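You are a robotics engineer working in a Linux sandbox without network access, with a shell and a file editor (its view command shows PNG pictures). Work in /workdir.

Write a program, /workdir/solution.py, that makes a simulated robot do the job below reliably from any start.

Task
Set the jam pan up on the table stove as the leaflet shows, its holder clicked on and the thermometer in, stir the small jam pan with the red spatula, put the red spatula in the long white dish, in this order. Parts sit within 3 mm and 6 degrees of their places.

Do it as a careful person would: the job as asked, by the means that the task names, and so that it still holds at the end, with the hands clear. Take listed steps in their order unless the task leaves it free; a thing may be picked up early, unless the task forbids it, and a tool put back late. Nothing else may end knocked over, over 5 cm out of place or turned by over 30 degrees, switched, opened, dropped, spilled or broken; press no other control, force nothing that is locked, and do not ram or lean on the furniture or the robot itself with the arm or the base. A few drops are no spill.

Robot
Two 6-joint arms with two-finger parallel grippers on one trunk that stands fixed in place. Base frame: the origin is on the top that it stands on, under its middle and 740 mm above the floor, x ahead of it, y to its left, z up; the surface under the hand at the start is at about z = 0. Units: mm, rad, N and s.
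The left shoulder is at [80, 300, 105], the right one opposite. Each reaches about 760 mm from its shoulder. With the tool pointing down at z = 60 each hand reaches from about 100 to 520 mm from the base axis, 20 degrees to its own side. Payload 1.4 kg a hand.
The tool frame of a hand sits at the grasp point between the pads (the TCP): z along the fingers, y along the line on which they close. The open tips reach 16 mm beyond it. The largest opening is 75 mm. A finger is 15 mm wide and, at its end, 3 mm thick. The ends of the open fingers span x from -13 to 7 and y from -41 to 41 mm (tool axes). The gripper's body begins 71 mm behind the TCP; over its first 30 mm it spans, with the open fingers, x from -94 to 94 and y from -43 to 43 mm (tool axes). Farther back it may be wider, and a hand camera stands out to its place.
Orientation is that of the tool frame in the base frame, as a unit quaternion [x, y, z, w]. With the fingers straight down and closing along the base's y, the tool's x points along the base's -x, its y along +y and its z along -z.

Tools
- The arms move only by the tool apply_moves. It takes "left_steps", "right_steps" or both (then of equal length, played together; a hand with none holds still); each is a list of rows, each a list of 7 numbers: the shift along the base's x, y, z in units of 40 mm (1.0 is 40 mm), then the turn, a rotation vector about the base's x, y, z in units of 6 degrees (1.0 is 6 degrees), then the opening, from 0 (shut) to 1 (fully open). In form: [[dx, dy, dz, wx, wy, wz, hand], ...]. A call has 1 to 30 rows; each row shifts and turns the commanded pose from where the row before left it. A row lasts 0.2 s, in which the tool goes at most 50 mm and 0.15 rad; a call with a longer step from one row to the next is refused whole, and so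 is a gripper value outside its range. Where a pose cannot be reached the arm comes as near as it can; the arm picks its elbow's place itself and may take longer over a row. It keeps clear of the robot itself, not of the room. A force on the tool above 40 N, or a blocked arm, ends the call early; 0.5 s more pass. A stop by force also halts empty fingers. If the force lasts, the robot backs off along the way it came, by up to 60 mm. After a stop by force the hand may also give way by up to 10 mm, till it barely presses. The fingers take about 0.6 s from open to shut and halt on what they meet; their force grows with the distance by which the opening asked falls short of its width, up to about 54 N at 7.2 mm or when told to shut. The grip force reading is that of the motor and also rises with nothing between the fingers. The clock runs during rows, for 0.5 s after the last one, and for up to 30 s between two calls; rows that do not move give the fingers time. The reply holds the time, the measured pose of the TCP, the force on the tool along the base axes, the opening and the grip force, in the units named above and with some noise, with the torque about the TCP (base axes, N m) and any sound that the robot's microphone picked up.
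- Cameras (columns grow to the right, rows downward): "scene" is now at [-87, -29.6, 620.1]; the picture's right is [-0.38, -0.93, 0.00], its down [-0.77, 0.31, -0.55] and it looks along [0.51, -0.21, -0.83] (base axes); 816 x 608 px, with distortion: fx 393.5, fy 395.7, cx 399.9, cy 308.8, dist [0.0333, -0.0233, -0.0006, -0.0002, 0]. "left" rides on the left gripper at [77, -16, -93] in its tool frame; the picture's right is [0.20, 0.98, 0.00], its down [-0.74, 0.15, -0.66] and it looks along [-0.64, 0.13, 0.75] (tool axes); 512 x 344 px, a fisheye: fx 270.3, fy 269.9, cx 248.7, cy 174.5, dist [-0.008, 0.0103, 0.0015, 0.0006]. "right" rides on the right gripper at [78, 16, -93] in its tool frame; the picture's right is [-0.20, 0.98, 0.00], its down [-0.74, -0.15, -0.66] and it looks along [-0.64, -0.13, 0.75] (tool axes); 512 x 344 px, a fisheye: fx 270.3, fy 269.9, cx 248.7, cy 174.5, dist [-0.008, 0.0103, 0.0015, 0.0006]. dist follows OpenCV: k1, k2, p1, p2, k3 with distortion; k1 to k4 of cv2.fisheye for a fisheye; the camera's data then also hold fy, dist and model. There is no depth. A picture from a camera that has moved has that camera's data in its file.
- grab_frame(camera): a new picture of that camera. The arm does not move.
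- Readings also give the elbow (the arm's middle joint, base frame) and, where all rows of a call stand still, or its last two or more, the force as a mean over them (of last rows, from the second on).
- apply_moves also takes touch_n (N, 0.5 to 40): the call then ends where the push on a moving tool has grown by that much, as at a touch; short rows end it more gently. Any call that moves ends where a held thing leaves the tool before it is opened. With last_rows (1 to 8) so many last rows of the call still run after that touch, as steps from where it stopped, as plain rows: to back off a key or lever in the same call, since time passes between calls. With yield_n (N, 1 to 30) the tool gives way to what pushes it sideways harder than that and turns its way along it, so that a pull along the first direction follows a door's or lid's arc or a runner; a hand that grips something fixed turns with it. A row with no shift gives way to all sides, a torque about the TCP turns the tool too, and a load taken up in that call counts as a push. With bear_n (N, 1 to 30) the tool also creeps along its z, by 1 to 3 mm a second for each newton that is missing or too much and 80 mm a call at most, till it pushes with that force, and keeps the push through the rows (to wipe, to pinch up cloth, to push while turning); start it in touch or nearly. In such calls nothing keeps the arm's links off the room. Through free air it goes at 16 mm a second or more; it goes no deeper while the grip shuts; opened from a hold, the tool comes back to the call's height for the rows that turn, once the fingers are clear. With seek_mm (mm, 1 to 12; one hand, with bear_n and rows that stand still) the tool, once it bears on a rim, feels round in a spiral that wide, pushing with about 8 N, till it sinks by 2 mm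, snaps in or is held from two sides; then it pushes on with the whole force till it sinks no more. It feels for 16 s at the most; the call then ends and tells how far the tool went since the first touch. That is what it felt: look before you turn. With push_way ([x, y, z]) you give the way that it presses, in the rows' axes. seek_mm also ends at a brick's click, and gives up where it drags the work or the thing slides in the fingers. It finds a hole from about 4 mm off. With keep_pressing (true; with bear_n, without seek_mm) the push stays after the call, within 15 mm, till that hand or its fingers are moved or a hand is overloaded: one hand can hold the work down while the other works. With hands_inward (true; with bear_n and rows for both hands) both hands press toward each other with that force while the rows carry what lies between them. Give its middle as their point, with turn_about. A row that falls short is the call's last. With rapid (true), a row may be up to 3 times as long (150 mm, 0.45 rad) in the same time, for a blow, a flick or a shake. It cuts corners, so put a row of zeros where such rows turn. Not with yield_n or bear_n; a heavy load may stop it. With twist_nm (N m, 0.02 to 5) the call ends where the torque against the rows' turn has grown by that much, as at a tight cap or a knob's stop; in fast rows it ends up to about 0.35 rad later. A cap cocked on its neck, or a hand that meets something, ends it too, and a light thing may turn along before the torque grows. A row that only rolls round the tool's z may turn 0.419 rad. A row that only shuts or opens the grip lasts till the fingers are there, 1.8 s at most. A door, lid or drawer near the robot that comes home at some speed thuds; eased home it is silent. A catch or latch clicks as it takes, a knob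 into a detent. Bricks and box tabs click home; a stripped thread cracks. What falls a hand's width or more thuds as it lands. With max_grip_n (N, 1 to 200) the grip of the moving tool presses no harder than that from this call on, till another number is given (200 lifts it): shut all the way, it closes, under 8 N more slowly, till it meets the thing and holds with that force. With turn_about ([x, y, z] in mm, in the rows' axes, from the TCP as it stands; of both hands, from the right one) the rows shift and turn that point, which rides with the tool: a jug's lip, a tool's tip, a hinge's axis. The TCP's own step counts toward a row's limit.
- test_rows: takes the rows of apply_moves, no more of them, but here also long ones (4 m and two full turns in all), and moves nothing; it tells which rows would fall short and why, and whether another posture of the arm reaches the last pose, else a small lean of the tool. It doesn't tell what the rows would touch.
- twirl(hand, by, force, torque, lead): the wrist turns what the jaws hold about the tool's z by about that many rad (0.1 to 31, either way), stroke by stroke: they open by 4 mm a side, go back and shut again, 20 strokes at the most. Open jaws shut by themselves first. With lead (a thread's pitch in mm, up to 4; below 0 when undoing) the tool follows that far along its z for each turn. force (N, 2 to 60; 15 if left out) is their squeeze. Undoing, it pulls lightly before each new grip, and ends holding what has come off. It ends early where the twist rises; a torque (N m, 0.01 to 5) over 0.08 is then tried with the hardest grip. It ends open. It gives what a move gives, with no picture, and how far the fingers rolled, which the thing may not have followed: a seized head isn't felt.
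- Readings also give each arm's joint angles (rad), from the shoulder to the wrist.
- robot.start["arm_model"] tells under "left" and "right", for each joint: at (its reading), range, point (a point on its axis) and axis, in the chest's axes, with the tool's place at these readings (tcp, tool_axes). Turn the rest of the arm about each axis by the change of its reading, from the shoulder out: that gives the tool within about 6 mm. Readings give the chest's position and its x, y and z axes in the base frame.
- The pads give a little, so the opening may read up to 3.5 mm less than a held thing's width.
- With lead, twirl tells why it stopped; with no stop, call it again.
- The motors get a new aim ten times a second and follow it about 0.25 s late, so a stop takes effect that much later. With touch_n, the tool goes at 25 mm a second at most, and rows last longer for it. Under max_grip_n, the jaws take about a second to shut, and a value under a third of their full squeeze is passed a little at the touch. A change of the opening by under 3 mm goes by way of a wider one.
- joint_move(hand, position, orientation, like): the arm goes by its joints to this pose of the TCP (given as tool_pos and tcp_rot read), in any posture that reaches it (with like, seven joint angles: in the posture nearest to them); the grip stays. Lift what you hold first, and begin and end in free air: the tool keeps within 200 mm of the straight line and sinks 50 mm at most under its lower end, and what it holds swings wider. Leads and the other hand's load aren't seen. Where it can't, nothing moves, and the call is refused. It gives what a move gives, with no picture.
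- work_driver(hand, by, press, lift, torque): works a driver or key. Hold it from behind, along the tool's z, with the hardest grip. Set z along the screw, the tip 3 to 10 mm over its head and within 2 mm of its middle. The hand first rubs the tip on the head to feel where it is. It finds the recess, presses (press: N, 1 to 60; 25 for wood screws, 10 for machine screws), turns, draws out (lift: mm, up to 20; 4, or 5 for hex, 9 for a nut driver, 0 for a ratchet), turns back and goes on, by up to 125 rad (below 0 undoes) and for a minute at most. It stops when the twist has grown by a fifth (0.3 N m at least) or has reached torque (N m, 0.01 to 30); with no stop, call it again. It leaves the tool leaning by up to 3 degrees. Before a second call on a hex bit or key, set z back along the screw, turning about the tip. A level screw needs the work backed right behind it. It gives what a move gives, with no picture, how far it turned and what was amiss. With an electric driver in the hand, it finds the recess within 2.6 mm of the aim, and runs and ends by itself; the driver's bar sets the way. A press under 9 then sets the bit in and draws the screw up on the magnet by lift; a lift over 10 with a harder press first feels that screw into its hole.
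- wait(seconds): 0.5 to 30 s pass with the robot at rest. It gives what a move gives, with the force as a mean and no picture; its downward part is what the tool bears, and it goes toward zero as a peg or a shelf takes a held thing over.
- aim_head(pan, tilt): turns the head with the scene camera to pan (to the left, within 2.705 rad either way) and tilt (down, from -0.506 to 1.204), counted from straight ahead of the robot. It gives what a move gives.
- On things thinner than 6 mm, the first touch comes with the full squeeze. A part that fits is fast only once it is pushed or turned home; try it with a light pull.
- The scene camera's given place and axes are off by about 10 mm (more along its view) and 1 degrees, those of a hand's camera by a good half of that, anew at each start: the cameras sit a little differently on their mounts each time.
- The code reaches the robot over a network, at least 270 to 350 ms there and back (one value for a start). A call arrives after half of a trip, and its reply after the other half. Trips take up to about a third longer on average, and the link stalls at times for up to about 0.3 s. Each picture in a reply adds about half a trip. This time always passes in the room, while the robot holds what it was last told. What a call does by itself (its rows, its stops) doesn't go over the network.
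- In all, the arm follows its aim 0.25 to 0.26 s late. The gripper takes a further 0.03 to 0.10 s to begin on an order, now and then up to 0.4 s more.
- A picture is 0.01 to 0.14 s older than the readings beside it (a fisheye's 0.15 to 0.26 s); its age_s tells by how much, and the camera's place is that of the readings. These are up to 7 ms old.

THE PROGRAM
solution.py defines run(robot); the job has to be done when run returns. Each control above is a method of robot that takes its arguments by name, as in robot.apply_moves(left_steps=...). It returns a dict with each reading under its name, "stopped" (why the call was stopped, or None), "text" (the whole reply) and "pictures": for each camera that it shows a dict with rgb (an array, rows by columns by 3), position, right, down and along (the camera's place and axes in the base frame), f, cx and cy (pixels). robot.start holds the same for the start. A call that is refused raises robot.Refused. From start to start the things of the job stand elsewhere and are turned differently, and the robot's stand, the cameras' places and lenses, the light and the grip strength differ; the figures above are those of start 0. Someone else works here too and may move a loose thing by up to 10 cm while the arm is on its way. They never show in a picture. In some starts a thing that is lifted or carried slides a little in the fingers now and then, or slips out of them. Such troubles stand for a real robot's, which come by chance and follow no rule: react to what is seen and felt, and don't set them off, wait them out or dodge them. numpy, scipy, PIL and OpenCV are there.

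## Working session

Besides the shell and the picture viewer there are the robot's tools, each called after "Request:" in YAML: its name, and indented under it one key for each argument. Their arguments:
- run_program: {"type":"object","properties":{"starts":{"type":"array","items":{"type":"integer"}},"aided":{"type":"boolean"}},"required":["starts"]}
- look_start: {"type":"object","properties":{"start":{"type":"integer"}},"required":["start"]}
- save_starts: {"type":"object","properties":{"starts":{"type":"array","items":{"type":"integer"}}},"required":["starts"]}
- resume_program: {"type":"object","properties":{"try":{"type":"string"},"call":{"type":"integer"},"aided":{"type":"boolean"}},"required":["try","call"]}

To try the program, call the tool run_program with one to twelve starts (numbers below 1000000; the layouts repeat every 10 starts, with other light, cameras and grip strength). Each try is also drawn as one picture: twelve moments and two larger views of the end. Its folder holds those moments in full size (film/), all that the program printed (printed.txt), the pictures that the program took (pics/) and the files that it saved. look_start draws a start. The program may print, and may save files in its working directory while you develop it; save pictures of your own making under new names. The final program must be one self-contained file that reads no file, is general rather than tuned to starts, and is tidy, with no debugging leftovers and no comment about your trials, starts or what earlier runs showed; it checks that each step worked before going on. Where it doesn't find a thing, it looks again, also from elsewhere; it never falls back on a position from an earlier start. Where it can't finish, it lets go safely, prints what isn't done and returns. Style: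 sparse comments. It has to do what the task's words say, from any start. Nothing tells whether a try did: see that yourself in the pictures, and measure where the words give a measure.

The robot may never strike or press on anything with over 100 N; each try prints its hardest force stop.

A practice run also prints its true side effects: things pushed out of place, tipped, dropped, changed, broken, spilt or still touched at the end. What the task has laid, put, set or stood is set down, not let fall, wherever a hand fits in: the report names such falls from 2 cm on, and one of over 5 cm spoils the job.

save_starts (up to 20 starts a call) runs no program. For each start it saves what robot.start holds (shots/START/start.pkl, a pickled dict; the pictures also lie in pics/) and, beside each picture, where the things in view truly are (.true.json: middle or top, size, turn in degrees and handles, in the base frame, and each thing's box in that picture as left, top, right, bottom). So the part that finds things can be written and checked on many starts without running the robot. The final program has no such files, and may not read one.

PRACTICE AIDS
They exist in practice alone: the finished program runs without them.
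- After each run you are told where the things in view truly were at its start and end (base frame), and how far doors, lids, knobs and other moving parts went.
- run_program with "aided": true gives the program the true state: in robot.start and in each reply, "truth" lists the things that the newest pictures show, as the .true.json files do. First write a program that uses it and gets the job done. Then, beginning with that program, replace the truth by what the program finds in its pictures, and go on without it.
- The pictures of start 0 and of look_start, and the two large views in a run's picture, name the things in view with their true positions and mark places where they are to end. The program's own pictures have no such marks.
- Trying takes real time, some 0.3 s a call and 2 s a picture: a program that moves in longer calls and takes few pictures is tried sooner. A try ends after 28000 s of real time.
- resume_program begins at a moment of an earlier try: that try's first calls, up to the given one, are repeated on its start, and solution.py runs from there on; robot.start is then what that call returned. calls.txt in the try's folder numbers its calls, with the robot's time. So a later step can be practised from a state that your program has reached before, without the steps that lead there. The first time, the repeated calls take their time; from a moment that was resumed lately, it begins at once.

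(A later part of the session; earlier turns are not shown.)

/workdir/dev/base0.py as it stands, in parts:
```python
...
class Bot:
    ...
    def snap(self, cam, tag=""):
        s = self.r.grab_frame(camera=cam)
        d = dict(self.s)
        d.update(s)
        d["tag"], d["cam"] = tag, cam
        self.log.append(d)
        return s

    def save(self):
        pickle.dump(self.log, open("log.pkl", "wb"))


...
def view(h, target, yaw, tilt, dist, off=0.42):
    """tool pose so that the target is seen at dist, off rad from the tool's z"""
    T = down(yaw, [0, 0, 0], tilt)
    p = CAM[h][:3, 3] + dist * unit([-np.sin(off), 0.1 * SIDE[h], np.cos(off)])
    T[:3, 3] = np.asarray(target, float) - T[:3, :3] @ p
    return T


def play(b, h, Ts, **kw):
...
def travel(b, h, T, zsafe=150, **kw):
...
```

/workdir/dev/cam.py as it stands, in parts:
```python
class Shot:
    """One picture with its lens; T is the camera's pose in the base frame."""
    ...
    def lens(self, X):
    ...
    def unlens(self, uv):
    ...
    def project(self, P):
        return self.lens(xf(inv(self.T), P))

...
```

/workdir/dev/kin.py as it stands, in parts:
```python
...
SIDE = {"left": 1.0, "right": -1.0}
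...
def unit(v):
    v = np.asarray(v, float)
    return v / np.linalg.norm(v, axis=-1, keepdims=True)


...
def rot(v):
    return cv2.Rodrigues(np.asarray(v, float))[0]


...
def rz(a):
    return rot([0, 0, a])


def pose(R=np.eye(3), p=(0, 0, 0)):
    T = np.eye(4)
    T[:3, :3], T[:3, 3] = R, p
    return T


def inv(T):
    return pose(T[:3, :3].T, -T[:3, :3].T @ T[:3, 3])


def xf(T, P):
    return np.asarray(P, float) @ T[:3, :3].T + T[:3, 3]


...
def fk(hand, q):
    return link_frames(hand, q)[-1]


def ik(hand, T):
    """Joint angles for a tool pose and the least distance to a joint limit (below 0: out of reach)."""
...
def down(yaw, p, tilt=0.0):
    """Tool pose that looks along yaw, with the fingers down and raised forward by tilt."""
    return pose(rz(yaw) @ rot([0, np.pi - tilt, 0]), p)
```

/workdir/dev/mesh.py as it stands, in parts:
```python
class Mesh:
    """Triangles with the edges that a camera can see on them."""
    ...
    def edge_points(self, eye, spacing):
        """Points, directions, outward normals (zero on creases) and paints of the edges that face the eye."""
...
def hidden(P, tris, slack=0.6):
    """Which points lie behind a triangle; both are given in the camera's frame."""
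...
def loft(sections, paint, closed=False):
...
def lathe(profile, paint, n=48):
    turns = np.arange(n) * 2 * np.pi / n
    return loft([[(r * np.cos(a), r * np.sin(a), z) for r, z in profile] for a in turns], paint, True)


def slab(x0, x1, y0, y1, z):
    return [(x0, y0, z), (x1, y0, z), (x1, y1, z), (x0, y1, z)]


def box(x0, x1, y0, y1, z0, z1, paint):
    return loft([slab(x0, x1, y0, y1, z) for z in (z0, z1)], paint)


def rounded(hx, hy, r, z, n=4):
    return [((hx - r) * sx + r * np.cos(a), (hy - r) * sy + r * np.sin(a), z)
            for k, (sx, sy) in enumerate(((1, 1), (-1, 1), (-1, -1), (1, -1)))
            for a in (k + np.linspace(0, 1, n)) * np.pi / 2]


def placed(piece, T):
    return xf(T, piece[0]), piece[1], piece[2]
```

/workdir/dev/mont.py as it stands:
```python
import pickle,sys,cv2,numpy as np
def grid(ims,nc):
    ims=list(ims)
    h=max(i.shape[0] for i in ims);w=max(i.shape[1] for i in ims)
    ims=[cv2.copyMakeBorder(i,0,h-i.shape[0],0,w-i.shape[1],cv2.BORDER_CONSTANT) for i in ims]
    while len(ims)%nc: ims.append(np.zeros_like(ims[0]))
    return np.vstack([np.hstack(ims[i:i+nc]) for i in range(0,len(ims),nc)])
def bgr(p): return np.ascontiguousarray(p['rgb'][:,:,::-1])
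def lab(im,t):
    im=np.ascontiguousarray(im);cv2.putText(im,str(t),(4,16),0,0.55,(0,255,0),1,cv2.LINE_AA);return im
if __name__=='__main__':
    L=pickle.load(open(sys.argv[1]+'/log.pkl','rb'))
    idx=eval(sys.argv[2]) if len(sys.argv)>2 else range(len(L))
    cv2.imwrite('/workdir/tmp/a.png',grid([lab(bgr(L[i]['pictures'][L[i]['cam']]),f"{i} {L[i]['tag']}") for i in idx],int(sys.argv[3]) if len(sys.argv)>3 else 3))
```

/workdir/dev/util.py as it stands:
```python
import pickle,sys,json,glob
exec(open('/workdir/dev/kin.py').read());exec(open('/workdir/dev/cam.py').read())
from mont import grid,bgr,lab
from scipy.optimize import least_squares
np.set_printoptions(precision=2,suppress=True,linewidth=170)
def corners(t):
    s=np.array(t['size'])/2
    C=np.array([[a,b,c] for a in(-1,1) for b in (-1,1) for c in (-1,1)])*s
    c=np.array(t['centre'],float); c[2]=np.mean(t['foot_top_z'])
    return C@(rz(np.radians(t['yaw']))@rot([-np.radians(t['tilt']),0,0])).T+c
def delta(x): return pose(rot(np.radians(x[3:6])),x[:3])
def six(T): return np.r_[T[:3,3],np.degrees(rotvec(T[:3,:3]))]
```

View /workdir/tmp/a.png

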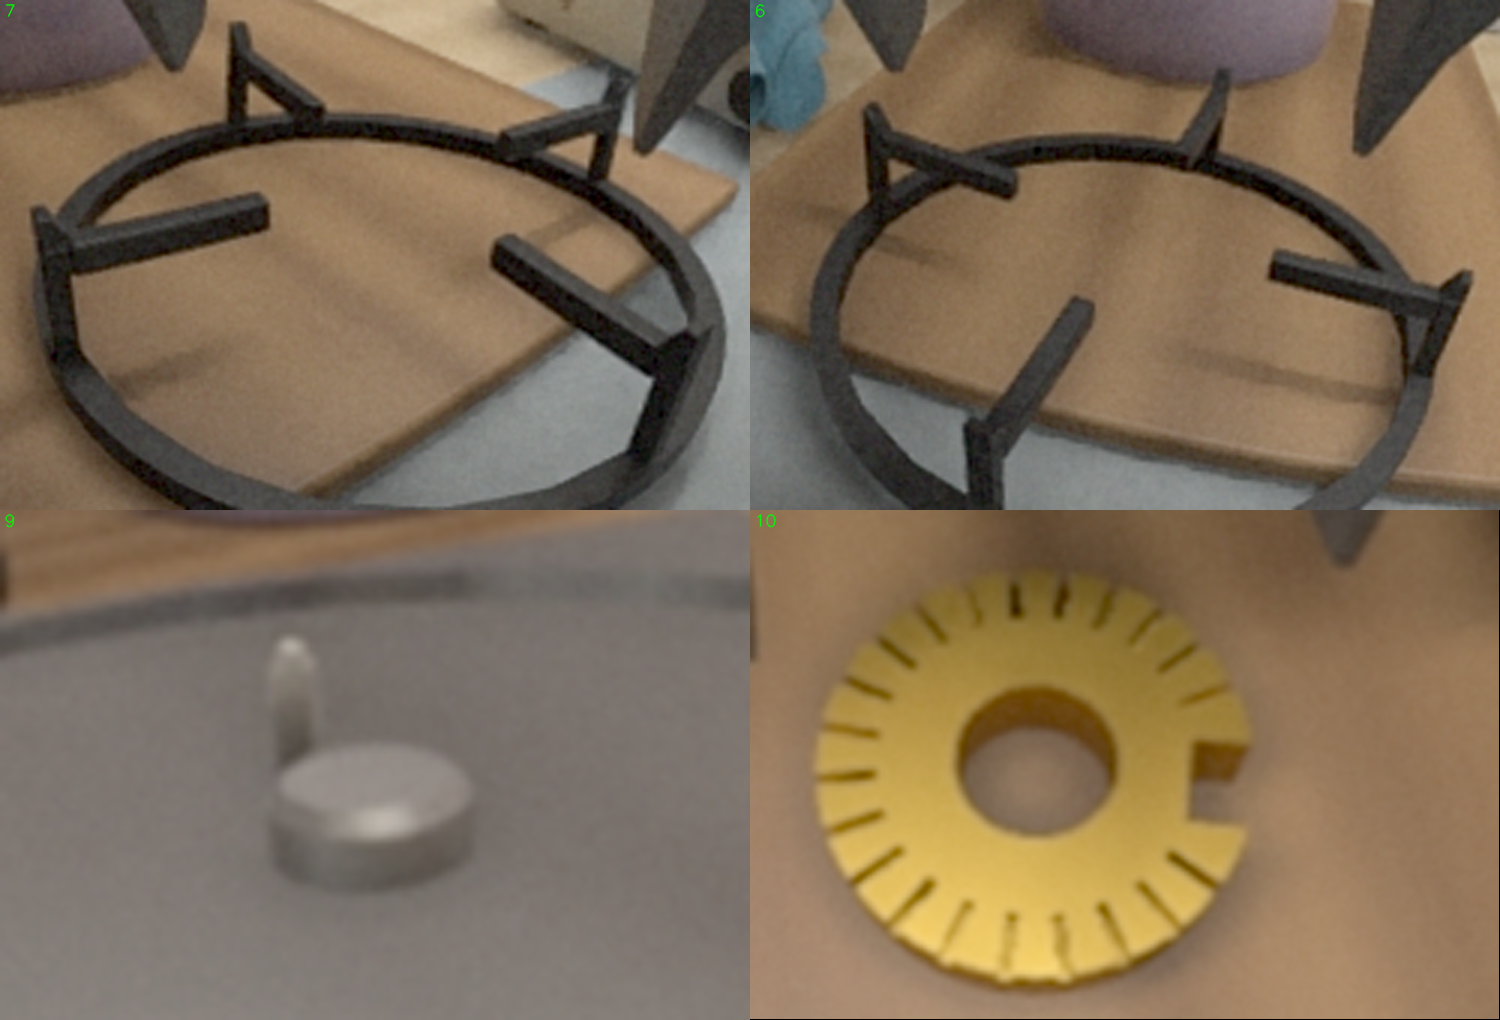

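```bash
cd /workdir/dev && cat > e3.py <<'EOF'

GP = np.array([[0,40,16],[0,-40,16],[94,43,-71],[94,-43,-71],[-94,43,-71],[-94,-43,-71],[110,0,-110],[-90,0,-170]])

def run(robot):
    np.set_printoptions(precision=3,suppress=True,linewidth=160)
    b = Bot(robot)
    tr = {t['name']: t for t in robot.start['truth']}
    rng = np.random.default_rng(int(robot.start['pictures']['scene']['f']*10))
    home = {h: down(0.4*s, [250, 400*s, 260], 0.7) for h, s in SIDE.items()}
    try:
        for h in SIDE:
            T = b.cmd[h].copy(); T[2,3] += 25; play(b, h, [T])
            travel(b, h, home[h], 200)
        b.snap('scene')
        for h in SIDE:
            for g in (0.75, 0.5, 0.25, 0.0, 1.0):
                b.grip[h] = g; play(b, h, [b.cmd[h]] * 2); b.snap(h, 'finger')
            n = 0
            while n < 30:
                names = ['table stove', 'table stove', 'pan support', 'small jam pan', 'brass burner crown']
                P = np.array(tr[names[rng.integers(5)]]['centre']) + rng.normal(0, 15, 3)
                az = np.arctan2(P[1] - 300 * SIDE[h], P[0] - 60)
                T = pose(rot([*rng.normal(0, 0.2, 2), 0])) @ view(h, [0,0,0], az + rng.uniform(-1.8, 1.8), rng.uniform(-0.2, 0.8), rng.uniform(200, 340), 0.42)
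                T[:3, 3] += P
                G = xf(T, GP)
                if ik(h, T)[1] < 0.08 or G[:, 2].min() < 135 or G[:, 0].max() > 560 or G[:, 0].min() < 130: continue
                if np.abs(ik(h, T)[0] - ik(h, b.cmd[h])[0]).max() > 1.6: continue
                b.grip[h] = [1, 1, 0.7, 0.35, 0.02][rng.integers(5)]
                travel(b, h, T, 170); b.snap(h, 'cal'); n += 1
            b.grip[h] = 1
            travel(b, h, home[h], 200)
        b.snap('scene')
    finally:
        b.save()
    print(' '*2500)
EOF
cat kin.py base0.py e3.py > ../solution.py
```

```text
(no output)
```

Request:
run_program:
  starts: [1,3,15]
  aided: true

```text
start 1: the program ran to its end; ended at 260 s after 149 calls; force stops 0; side effects: none; picture: runs/005_start1/film.png
truly, at the start (base frame, mm): table stove middle [273.0, 44.0, 36.0], turned 166.0 degrees; brass burner crown middle [347.0, -210.0, 18.0], turned -17.0 degrees; small burner lid middle [442.0, -206.0, 20.0], turned -177.0 degrees; pan support middle [257.0, 362.0, 32.0], turned 128.0 degrees; small jam pan middle [481.0, 385.0, 48.0], turned -90.0 degrees; sugar thermometer middle [362.0, -390.0, 28.0], turned -87.0 degrees; thermometer holder middle [239.0, -215.0, 40.0], turned -87.0 degrees; red spatula middle [351.0, -305.0, 28.0], turned -87.0 degrees; stove dish top [595.0, -330.0, 4.0], turned -90.0 degrees; tool board middle [360.0, -290.0, 20.0], turned -87.0 degrees; pan board middle [390.0, 360.0, 5.0], turned -90.0 degrees; long white dish middle [595.0, -330.0, 8.0], turned -90.0 degrees; checked tea towel middle [330.0, -528.0, 26.0], its own corners [[342.0, -460.0, 1.0], [235.0, -494.0, 1.0], [270.0, -588.0, 1.0], [355.0, -480.0, 38.0]], 21% lying open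; blue t-shirt middle [354.0, 610.0, 32.0], its own corners (two of the hem, then the upper outer ends) [[350.0, 689.0, 1.0], [358.0, 617.0, 1.0], [256.0, 561.0, 1.0], [431.0, 665.0, 1.0]], the middle of its top edge [332.0, 526.0, 5.0], 20% lying open; table stove leaflet middle [670.0, 45.0, 133.0], turned -90.0 degrees; green jar cloth middle [628.0, 615.0, 15.0], its own corners [[594.0, 658.0, 3.0], [609.0, 524.0, 35.0], [683.0, 519.0, 10.0], [699.0, 663.0, 1.0]], 39% lying open
truly, at the end (base frame, mm): table stove middle [273.0, 44.0, 36.0], turned 166.0 degrees; brass burner crown middle [347.0, -210.0, 18.0], turned -17.0 degrees; small burner lid middle [442.0, -206.0, 20.0], turned -177.0 degrees; pan support middle [257.0, 362.0, 32.0], turned 128.0 degrees; small jam pan middle [481.0, 385.0, 48.0], turned -90.0 degrees; sugar thermometer middle [362.0, -390.0, 28.0], turned -87.0 degrees; thermometer holder middle [239.0, -215.0, 40.0], turned -87.0 degrees; red spatula middle [351.0, -305.0, 28.0], turned -87.0 degrees; stove dish top [595.0, -330.0, 4.0], turned -90.0 degrees; checked tea towel middle [330.0, -528.0, 26.0], its own corners [[342.0, -460.0, 1.0], [235.0, -494.0, 1.0], [270.0, -588.0, 1.0], [355.0, -480.0, 38.0]], 21% lying open; pan board middle [390.0, 360.0, 5.0], turned -90.0 degrees; tool board middle [360.0, -290.0, 20.0], turned -87.0 degrees; blue t-shirt middle [354.0, 610.0, 32.0], its own corners (two of the hem, then the upper outer ends) [[350.0, 689.0, 1.0], [358.0, 617.0, 1.0], [256.0, 561.0, 1.0], [431.0, 665.0, 1.0]], the middle of its top edge [332.0, 526.0, 5.0], 20% lying open; long white dish middle [595.0, -330.0, 8.0], turned -90.0 degrees

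start 3: the program ran to its end; ended at 268 s after 149 calls; force stops 0; side effects: none; picture: runs/005_start3/film.png
truly, at the start (base frame, mm): table stove middle [254.0, 44.0, 36.0], turned 174.0 degrees; brass burner crown middle [355.0, -200.0, 18.0], turned -20.0 degrees; small burner lid middle [450.0, -201.0, 20.0], turned 180.0 degrees; pan support middle [300.0, 322.0, 32.0], turned -91.0 degrees; small jam pan middle [476.0, 386.0, 48.0], turned -91.0 degrees; sugar thermometer middle [362.0, -380.0, 28.0], turned -90.0 degrees; thermometer holder middle [247.0, -200.0, 40.0], turned -90.0 degrees; red spatula middle [354.0, -295.0, 28.0], turned -90.0 degrees; stove dish top [595.0, -330.0, 4.0], turned -90.0 degrees; tool board middle [364.0, -280.0, 20.0], turned -90.0 degrees; pan board middle [385.0, 363.0, 5.0], turned -91.0 degrees; long white dish middle [595.0, -330.0, 8.0], turned -90.0 degrees; checked tea towel middle [330.0, -528.0, 26.0], its own corners [[342.0, -460.0, 1.0], [235.0, -494.0, 1.0], [270.0, -588.0, 1.0], [355.0, -480.0, 38.0]], 21% lying open; blue t-shirt middle [354.0, 610.0, 32.0], its own corners (two of the hem, then the upper outer ends) [[350.0, 689.0, 1.0], [358.0, 617.0, 1.0], [256.0, 561.0, 1.0], [431.0, 665.0, 1.0]], the middle of its top edge [332.0, 526.0, 5.0], 20% lying open; table stove leaflet middle [670.0, 45.0, 133.0], turned -90.0 degrees; green jar cloth middle [628.0, 615.0, 15.0], its own corners [[594.0, 658.0, 3.0], [609.0, 524.0, 35.0], [683.0, 519.0, 10.0], [699.0, 663.0, 1.0]], 39% lying open
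truly, at the end (base frame, mm): table stove middle [254.0, 44.0, 36.0], turned 174.0 degrees; brass burner crown middle [355.0, -200.0, 18.0], turned -20.0 degrees; small burner lid middle [450.0, -201.0, 20.0], turned 180.0 degrees; pan support middle [300.0, 322.0, 32.0], turned -91.0 degrees; small jam pan middle [476.0, 386.0, 48.0], turned -91.0 degrees; sugar thermometer middle [362.0, -380.0, 28.0], turned -90.0 degrees; thermometer holder middle [247.0, -200.0, 40.0], turned -90.0 degrees; red spatula middle [354.0, -295.0, 28.0], turned -90.0 degrees; stove dish top [595.0, -330.0, 4.0], turned -90.0 degrees; checked tea towel middle [330.0, -528.0, 26.0], its own corners [[342.0, -460.0, 1.0], [235.0, -494.0, 1.0], [270.0, -588.0, 1.0], [355.0, -480.0, 38.0]], 21% lying open; pan board middle [385.0, 363.0, 5.0], turned -91.0 degrees; tool board middle [364.0, -280.0, 20.0], turned -90.0 degrees; blue t-shirt middle [354.0, 610.0, 32.0], its own corners (two of the hem, then the upper outer ends) [[350.0, 689.0, 1.0], [358.0, 617.0, 1.0], [256.0, 561.0, 1.0], [431.0, 665.0, 1.0]], the middle of its top edge [332.0, 526.0, 5.0], 20% lying open; long white dish middle [595.0, -330.0, 8.0], turned -90.0 degrees

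start 15: the program ran to its end; ended at 280 s after 150 calls; force stops 0; side effects: none; picture: runs/005_start15/film.png
truly, at the start (base frame, mm): table stove middle [274.0, 56.0, 36.0], turned 92.0 degrees; brass burner crown middle [346.0, -202.0, 18.0], turned -18.0 degrees; small burner lid middle [441.0, -198.0, 20.0], turned -178.0 degrees; pan support middle [301.0, 314.0, 32.0], turned -92.0 degrees; small jam pan middle [478.0, 377.0, 48.0], turned -92.0 degrees; sugar thermometer middle [360.0, -381.0, 28.0], turned -88.0 degrees; thermometer holder middle [238.0, -206.0, 40.0], turned -88.0 degrees; red spatula middle [349.0, -297.0, 28.0], turned -88.0 degrees; stove dish top [595.0, -330.0, 4.0], turned -90.0 degrees; tool board middle [359.0, -281.0, 20.0], turned -88.0 degrees; pan board middle [386.0, 354.0, 5.0], turned -92.0 degrees; long white dish middle [595.0, -330.0, 8.0], turned -90.0 degrees; checked tea towel middle [330.0, -528.0, 26.0], its own corners [[342.0, -460.0, 1.0], [235.0, -494.0, 1.0], [270.0, -588.0, 1.0], [355.0, -480.0, 38.0]], 21% lying open; blue t-shirt middle [354.0, 610.0, 32.0], its own corners (two of the hem, then the upper outer ends) [[350.0, 689.0, 1.0], [358.0, 617.0, 1.0], [256.0, 561.0, 1.0], [431.0, 665.0, 1.0]], the middle of its top edge [332.0, 526.0, 5.0], 20% lying open; table stove leaflet middle [670.0, 45.0, 133.0], turned -90.0 degrees; green jar cloth middle [628.0, 615.0, 15.0], its own corners [[594.0, 658.0, 3.0], [609.0, 524.0, 35.0], [683.0, 519.0, 10.0], [699.0, 663.0, 1.0]], 39% lying open
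truly, at the end (base frame, mm): table stove middle [274.0, 56.0, 36.0], turned 92.0 degrees; brass burner crown middle [346.0, -202.0, 18.0], turned -18.0 degrees; small burner lid middle [441.0, -198.0, 20.0], turned -178.0 degrees; pan support middle [301.0, 314.0, 32.0], turned -92.0 degrees; small jam pan middle [478.0, 377.0, 48.0], turned -92.0 degrees; sugar thermometer middle [360.0, -381.0, 28.0], turned -88.0 degrees; thermometer holder middle [238.0, -206.0, 40.0], turned -88.0 degrees; red spatula middle [349.0, -297.0, 28.0], turned -88.0 degrees; stove dish top [595.0, -330.0, 4.0], turned -90.0 degrees; checked tea towel middle [330.0, -528.0, 26.0], its own corners [[342.0, -460.0, 1.0], [235.0, -494.0, 1.0], [270.0, -588.0, 1.0], [355.0, -480.0, 38.0]], 21% lying open; pan board middle [386.0, 354.0, 5.0], turned -92.0 degrees; tool board middle [359.0, -281.0, 20.0], turned -88.0 degrees; blue t-shirt middle [354.0, 610.0, 32.0], its own corners (two of the hem, then the upper outer ends) [[350.0, 689.0, 1.0], [358.0, 617.0, 1.0], [256.0, 561.0, 1.0], [431.0, 665.0, 1.0]], the middle of its top edge [332.0, 526.0, 5.0], 20% lying open; long white dish middle [595.0, -330.0, 8.0], turned -90.0 degrees
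```

```bash
cd /workdir; ls runs
```

```text
002_start1
003_start1
004_start9
005_start1
005_start15
005_start3
```

```bash
cd /workdir/dev && cat > pm.py <<'EOF'
from util import *
exec(open('/workdir/dev/mesh.py').read())
import os
G=dict(st_h=120,st_z0=4,st_z=53,st_p=113,st_top=55,ring_i=90,ring_i2=92,ring_o=95,ring_h=4,stub_r=9,stub_h=7,pin_y=25,pin_r=2.5,pin_top=71,
 cr_r=28,cr_hole=10,cr_h=16,cr_ho=15,cr_nw=5,cr_ny=21,
 lid_r=27,lid_z=9,lid_ze=15,
 su_o=88,su_i=82,su_h=6,su_w=3,su_in=36,su_z=33,su_zb=27,su_t=43,su_t0=79,su_t1=85,su_po=88,su_pi=82,
 pan_r0=76,pan_r1=80,pan_h=75,pan_w=3,ha_z=66,ha_x=109.5,ha_y0=27,ha_y1=22,ha_r=4,
 ho_x=18,ho_xi=15,ho_y0=-14,ho_y1=-11.5,ho_y2=-1.5,ho_y3=1,ho_y4=14,ho_l=9.5,ho_z=28,ho_bx=9,ho_bz=32,ho_by=2,ho_cz=18,ho_ly=10,ho_lz=2,
 th_w=14,th_t=4,th_hz=170,th_hw=15,th_ht=6,th_tw=9,th_tz=10,
 sp_w=26,sp_bz=80,sp_hw=9,sp_ht=4,sp_sz=55,sp_nw=11,
 tb_x=140,tb_y=165,pb_x=140,pb_y=175)
if os.path.exists('/workdir/dev/G.json'): G.update(json.load(open('/workdir/dev/G.json')))
class NS:
    def __init__(s,d): s.d=d; s.used=set()
    def __getattr__(s,k): s.used.add(k); return s.d[k]
def stove(g):
    t=g.st_top
    return Mesh([loft([rounded(g.st_h,g.st_h,6,g.st_z0),rounded(g.st_h,g.st_h,6,g.st_z-5),rounded(g.st_h-1.5,g.st_h-1.5,4.5,g.st_z-1.5),rounded(g.st_h-5,g.st_h-5,1,g.st_z)],'cream'),
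      box(-g.st_p,g.st_p,-g.st_p,g.st_p,40,t,'plate'),
      lathe([(g.ring_i,t+.01),(g.ring_o,t+.01),(g.ring_o,t+g.ring_h),(g.ring_i2,t+g.ring_h)],'ring'),
      lathe([(0,t),(g.stub_r,t),(g.stub_r,t+g.stub_h),(0,t+g.stub_h)],'stub',24),
      placed(lathe([(0,t),(g.pin_r,t),(g.pin_r,g.pin_top-4),(1,g.pin_top),(0,g.pin_top)],'pin',10),pose(p=[0,-g.pin_y,0]))])
def crown(g):
    a0=np.arcsin(g.cr_nw/g.cr_r)
    out=[(0,-g.cr_ny),(g.cr_nw*.7,-g.cr_ny),(g.cr_nw,-g.cr_ny)]+[(g.cr_r*np.sin(a),-g.cr_r*np.cos(a)) for a in np.linspace(a0,2*np.pi-a0,37)]+[(-g.cr_nw,-g.cr_ny),(-g.cr_nw*.7,-g.cr_ny)]
    inn=np.r_[0,.25,.5,np.linspace(.6,2*np.pi-.6,37),-.5,-.25]
    S=[]
    for o,a in zip(out,inn):
        i=(g.cr_hole*np.sin(a),-g.cr_hole*np.cos(a))
        S.append([(*i,0),(*o,0),(*o,g.cr_ho),(*i,g.cr_h)])
    return Mesh([loft(S,'brass',True)])
def lid(g):
    return Mesh([lathe([(0,0),(9,0),(9,g.lid_z),(g.lid_r-1,g.lid_z),(g.lid_r,g.lid_z+1),(g.lid_r,g.lid_ze-1),(g.lid_r-1,g.lid_ze),(0,16)],'black',36)])
def support(g):
    w=g.su_w
    sec=lambda a,b:[(a[0],-w,a[1]),(a[0],w,a[1]),(b[0],w,b[1]),(b[0],-w,b[1])]
    prong=loft([sec((g.su_pi,3),(g.su_po,3)),sec((g.su_pi,g.su_zb),(g.su_po,g.su_z)),sec((g.su_in,g.su_zb),(g.su_in,g.su_z))],'black')
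    tip=loft([slab(g.su_t0,g.su_po,-w,w,g.su_z),slab(g.su_t1,g.su_po,-w,w,g.su_t)],'black')
    return Mesh([lathe([(g.su_i,0),(g.su_o,0),(g.su_o,g.su_h),(g.su_i,g.su_h)],'black')]+[placed(p,pose(rz((k+.5)*np.pi/2))) for k in range(4) for p in (prong,tip)])
def pan(g):
    path=np.array([(72,-g.ha_y0),(g.ha_x-6,-g.ha_y1),(g.ha_x-1.8,-g.ha_y1+2.2),(g.ha_x,-g.ha_y1+6)]);path=np.r_[path,path[::-1]*[1,-1]]
    t=unit(np.diff(path,axis=0));t=unit(np.r_[t[:1],t[1:]+t[:-1],t[-1:]])
    h=loft([[(x+g.ha_r*np.cos(a)*ty,y-g.ha_r*np.cos(a)*tx,g.ha_z+g.ha_r*np.sin(a)) for a in np.arange(10)*np.pi/5] for (x,y),(tx,ty) in zip(path,t)],'purple')
    return Mesh([lathe([(0,0),(g.pan_r0-3,0),(g.pan_r0,3),(g.pan_r1,g.pan_h),(g.pan_r1-g.pan_w,g.pan_h),(g.pan_r0-g.pan_w,8),(g.pan_r0-g.pan_w-4,4),(0,4)],'purple'),h,placed(h,pose(rz(np.pi)))])
def holder(g):
    half=[((g.ho_l,g.ho_y0),(g.ho_l,g.ho_y1)),((g.ho_x,g.ho_y0),(g.ho_xi,g.ho_y1)),((g.ho_x,g.ho_y3),(g.ho_xi,g.ho_y2))]
    half=np.array(half);half=np.r_[half,half[::-1]*[-1,1]]
    w=g.ho_bx
    sec=lambda a,b:[(-w,*a),(w,*a),(w,*b),(-w,*b)]
    return Mesh([loft([[(*a,0),(*b,0),(*b,g.ho_z),(*a,g.ho_z)] for a,b in half],'red'),
       loft([sec((g.ho_by,g.ho_cz),(g.ho_by,g.ho_bz)),sec((g.ho_ly,g.ho_cz),(g.ho_y4,g.ho_bz)),sec((g.ho_y4-1.5,g.ho_lz),(g.ho_y4,g.ho_lz))],'red')])
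def thermo(g):
    s=lambda w,t,z:slab(-w,w,-t,t,z)
    return Mesh([loft([s(g.th_tw,1.5,0),s(g.th_w,g.th_t,g.th_tz),s(g.th_w,g.th_t,180)],'steel'),loft([s(g.th_hw,g.th_ht,g.th_hz),s(g.th_hw,g.th_ht,205)],'black')])
def spatula(g):
    s=lambda w,t,z:[(w*np.cos(a),t*np.sin(a),z) for a in np.arange(12)*np.pi/6]
    return Mesh([loft([s(g.sp_w-7,1,0),s(g.sp_w-1,1.5,7),s(g.sp_w,3,g.sp_sz),s(g.sp_nw,5,g.sp_bz)],'red'),loft([s(g.sp_hw,g.sp_ht,70),s(g.sp_hw,g.sp_ht,243),s(g.sp_hw-5,g.sp_ht-1,250)],'white')])
def tboard(g): return Mesh([box(-g.tb_x,g.tb_x,-g.tb_y,g.tb_y,0,10,'wood')])
def pboard(g): return Mesh([box(-g.pb_x,g.pb_x,-g.pb_y,g.pb_y,0,10,'wood')])
B={'stove':(stove,'table stove',[0,-6,35.5]),'crown':(crown,'brass burner crown',[0,0,8]),'lid':(lid,'small burner lid',[0,0,8]),'support':(support,'pan support',[0,0,21.5]),
   'pan':(pan,'small jam pan',[0,0,37.5]),'holder':(holder,'thermometer holder',[0,0,16]),'thermo':(thermo,'sugar thermometer',[0,0,102.5]),'spatula':(spatula,'red spatula',[0,0,125]),
   'tboard':(tboard,'tool board',[0,0,20]),'pboard':(pboard,'pan board',[0,0,5])}
def truth_poses(tr):
    tr={t['name']:t for t in tr};out={}
    for n,(f,name,c) in B.items():
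        if name not in tr: continue
        t=tr[name];p=np.array(t['centre'],float);p[2]=np.mean(t['foot_top_z'])
        R=rz(np.radians(t['yaw']))@rot([np.radians(t['tilt'])*(1 if n=='holder' else -1),0,0])
        out[n]=pose(R,p-R@c)
    return out
def draw(sh,objs,M,k=2,g=.7):
    im=cv2.resize((255*(sh.rgb[:,:,::-1]/255.)**g).astype(np.uint8),None,fx=k,fy=k,interpolation=cv2.INTER_CUBIC)
    C={n:inv(sh.T)@T for n,T in objs.items()}
    for n,T in C.items():
        P=xf(T,M[n].edge_points(inv(T)[:3,3],5/k/sh.f[0])[0])
        for m in C: P=P[~hidden(P,xf(C[m],M[m].tris))]
        P=P[P[:,2]>0]
        for u in (sh.lens(P)+.5)*k-.5:
            if abs(u).max()<9000: cv2.circle(im,tuple((u*16).astype(int)),8,(0,255,0),-1,cv2.LINE_AA,4)
    return im
if __name__=='__main__':
    M={n:b[0](NS(G)) for n,b in B.items()}
    L=pickle.load(open('/workdir/runs/005_start3/log.pkl','rb'))
    O=truth_poses(L[0]['truth'])
    cv2.imwrite('/workdir/tmp/a.png',grid([lab(draw(Shot(L[i]['pictures'][L[i]['cam']]),O,M,1)[::-1,::-1],i) for i in [8,12,20,44,50,60]],3))
EOF
python3 pm.py
```

```text
(no output)
```

View /workdir/tmp/a.png

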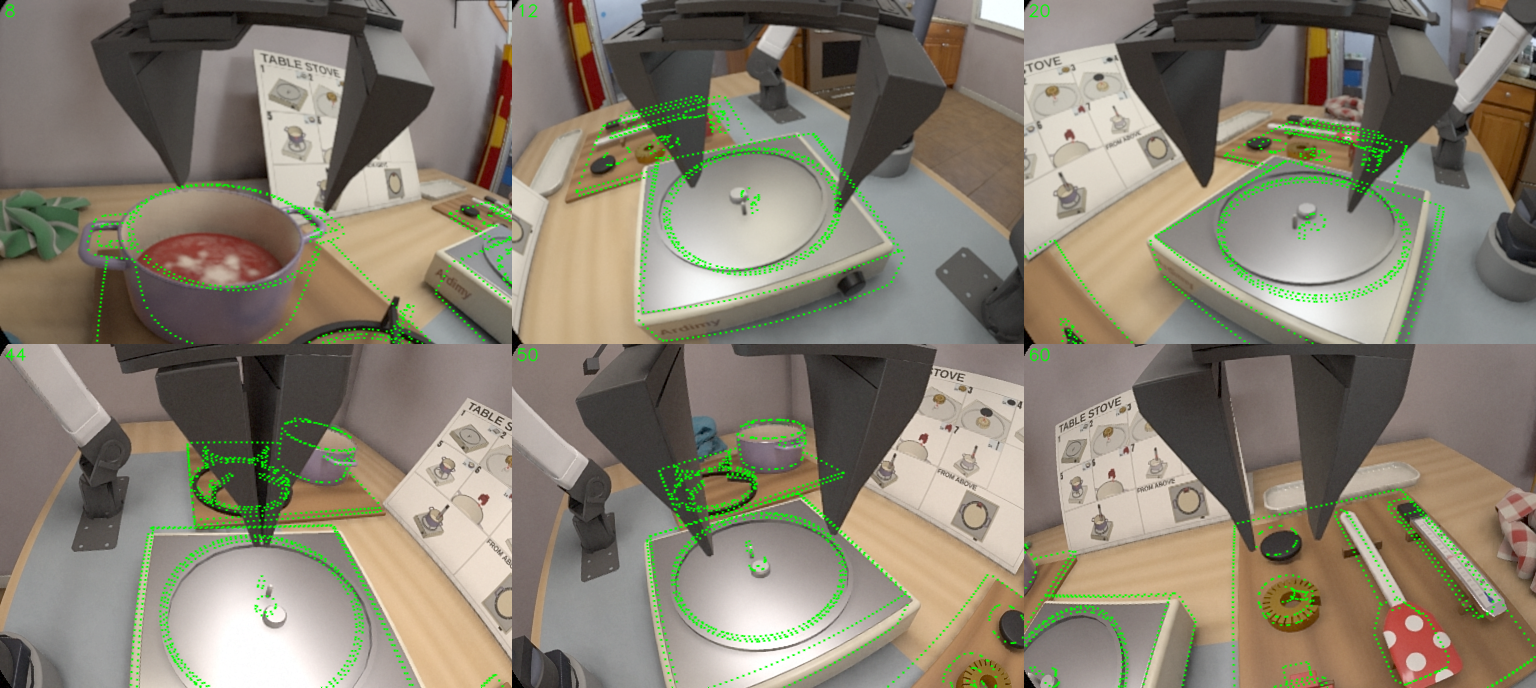

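```bash
cd /workdir/dev && cat > t.py <<'EOF'
from util import *
L=pickle.load(open('/workdir/runs/005_start3/log.pkl','rb'))
out=[]
for op in (75,26.25):
    ims=[bgr(l['pictures']['right']) for l in L if l['cam']=='right' and abs(l['right_opening']-op)<2]
    print([l['right_opening'] for l in L if l['cam']=='right' and abs(l['right_opening']-op)<2])
    im=np.mean(ims,0)[104:344,60:460]
    im=cv2.resize((255*(im/255.)**.6).astype(np.uint8),None,fx=3,fy=3,interpolation=cv2.INTER_CUBIC)
    out.append(im)
print([l['right_opening'] for l in L if l['cam']=='right' and l['tag']=='finger'])
cv2.imwrite('/workdir/tmp/a.png',grid(out,1))
EOF
python3 t.py
```

```text
[75.1, 75.1, 74.9, 75.1, 75.1, 75.1, 75.1, 75.1, 75.1, 75.1, 75.1, 75.1]
[26.6, 26.5, 26.6, 26.6, 25.9, 25.9, 25.9, 25.9]
[56.0, 38.0, 19.1, 0.0, 75.1]
```

View /workdir/tmp/a.png

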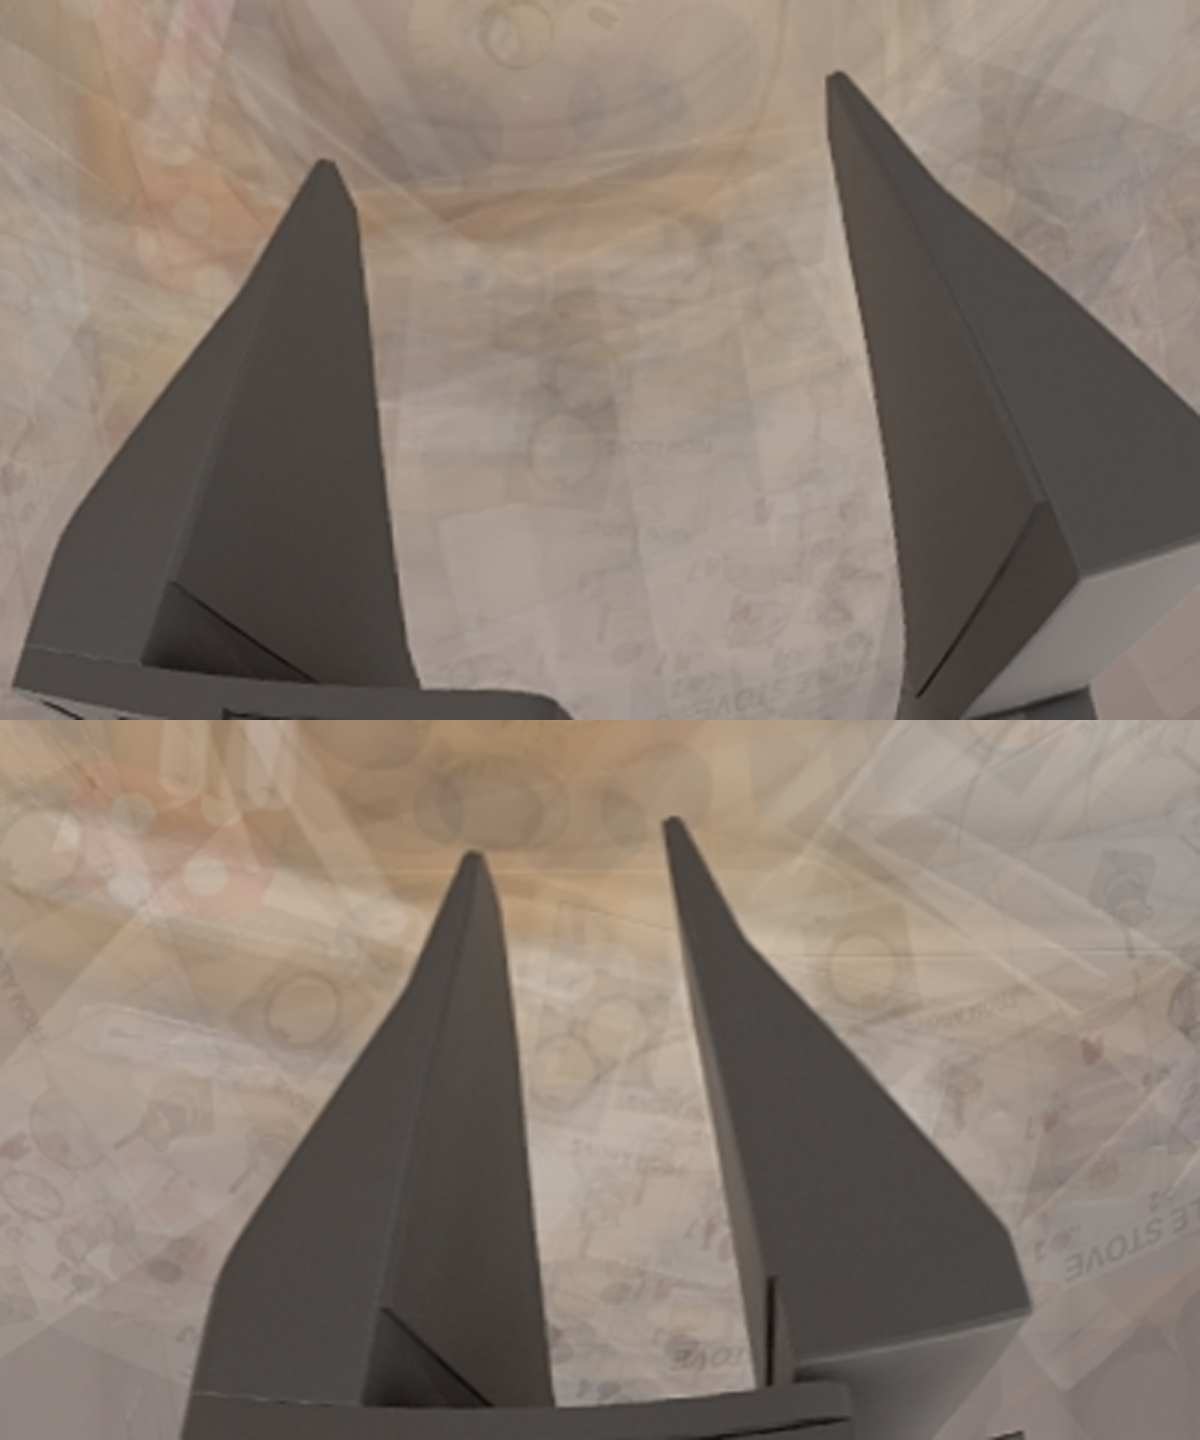

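```bash
cd /workdir/dev && cat > t.py <<'EOF'
from util import *
L=pickle.load(open('/workdir/runs/005_start3/log.pkl','rb'))
l=[l for l in L if l['cam']=='right'][0]
sh=Shot(l['pictures']['right'])
def mount(l,h): return inv(pose(Rot.from_quat(l[h+'_tcp_rot']).as_matrix(),l[h+'_tool_pos']))@Shot(l['pictures'][h]).T
for h in SIDE:
    ms=np.array([six(mount(l,h)) for l in L if l['cam']==h]);print(h,ms.mean(0),ms.std(0))
    ms=np.array([six(inv(fk(h,np.array(l[h+'_joint angles'])[[0,1,3,4,5,6]]))@Shot(l['pictures'][h]).T) for l in L if l['cam']==h]);print(h,ms.mean(0),ms.std(0))
M0=mount(l,'right')
pts={'tfi':[(333,161),(481,853),(827,77),(662,821)],'tfo':[(319,161),(466,853),(842,72),(680,818)],'tbi':[(356,210),(500,910),(829,125),None],
'knee':[(240,295),(405,992),(945,190),(745,940)],'sh':[(62,535),(222,1270),None,(1007,1232)],'bo':[(25,648),(192,1393),None,(1031,1308)],'bi':[(143,663),(361,1405),(1082,580),(797,1365)],'pad':[(173,583),(383,1310),(1040,503),(773,1277)]}
def res(x):
    sh.T=M0@delta(x[:6]);o=[x[:3]/3*.3,x[3:6]/.3*.3]
    for p,obs in zip(x[6:].reshape(-1,3),pts.values()):
        for k,u in enumerate(obs):
            if u is None: continue
            s=-1 if k<2 else 1;op=(75.1,26.25)[k%2]
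            uv=np.array([60+(u[0]+.5)/3-.5,104+(u[1]%720+.5)/3-.5])
            o.append(sh.project([p[0],s*(p[1]+op/2),p[2]])-uv)
    return np.concatenate(o)
r=least_squares(res,np.zeros(6+3*len(pts)));print(r.x[:6],np.abs(r.fun).max())
for k,p in zip(pts,r.x[6:].reshape(-1,3)):print(k,p)
for u in [(405,620),(378,400),(420,688)]:
    d=sh.T[:3,:3]@sh.unlens([60+(u[0]+.5)/3-.5,104+(u[1]%720+.5)/3-.5]);print(sh.T[:3,3]+d*(-37.5-sh.T[1,3])/d[1])
EOF
python3 t.py
```

```text
left [ 77.35 -15.77 -93.35 -34.34 -28.04  74.67] [0.56 0.61 0.46 0.18 0.19 0.25]
left [ 77.33 -15.83 -93.41 -34.35 -28.01  74.68] [0.54 0.55 0.53 0.18 0.17 0.24]
right [ 76.98  15.7  -92.91 -29.51 -36.3   96.8 ] [0.42 1.08 0.32 0.17 0.18 0.28]
right [ 76.97  15.71 -93.   -29.51 -36.3   96.79] [0.37 1.05 0.36 0.16 0.16 0.29]
[-4.1   0.64  0.57  0.01  0.17 -0.13] 8.291846149046478
tfi [11.45  0.32  4.71]
tfo [11.32  2.89  5.47]
tbi [0.37 0.84 5.96]
knee [ 12.     7.75 -23.33]
sh [  6.93  27.1  -60.09]
bo [  8.75  26.23 -72.75]
bi [ 12.65   4.95 -73.81]
pad [ 12.03   4.05 -64.98]
[-40.35 -37.5  -48.2 ]
[-19.01 -37.5  -18.95]
[-49.37 -37.5  -57.34]
```

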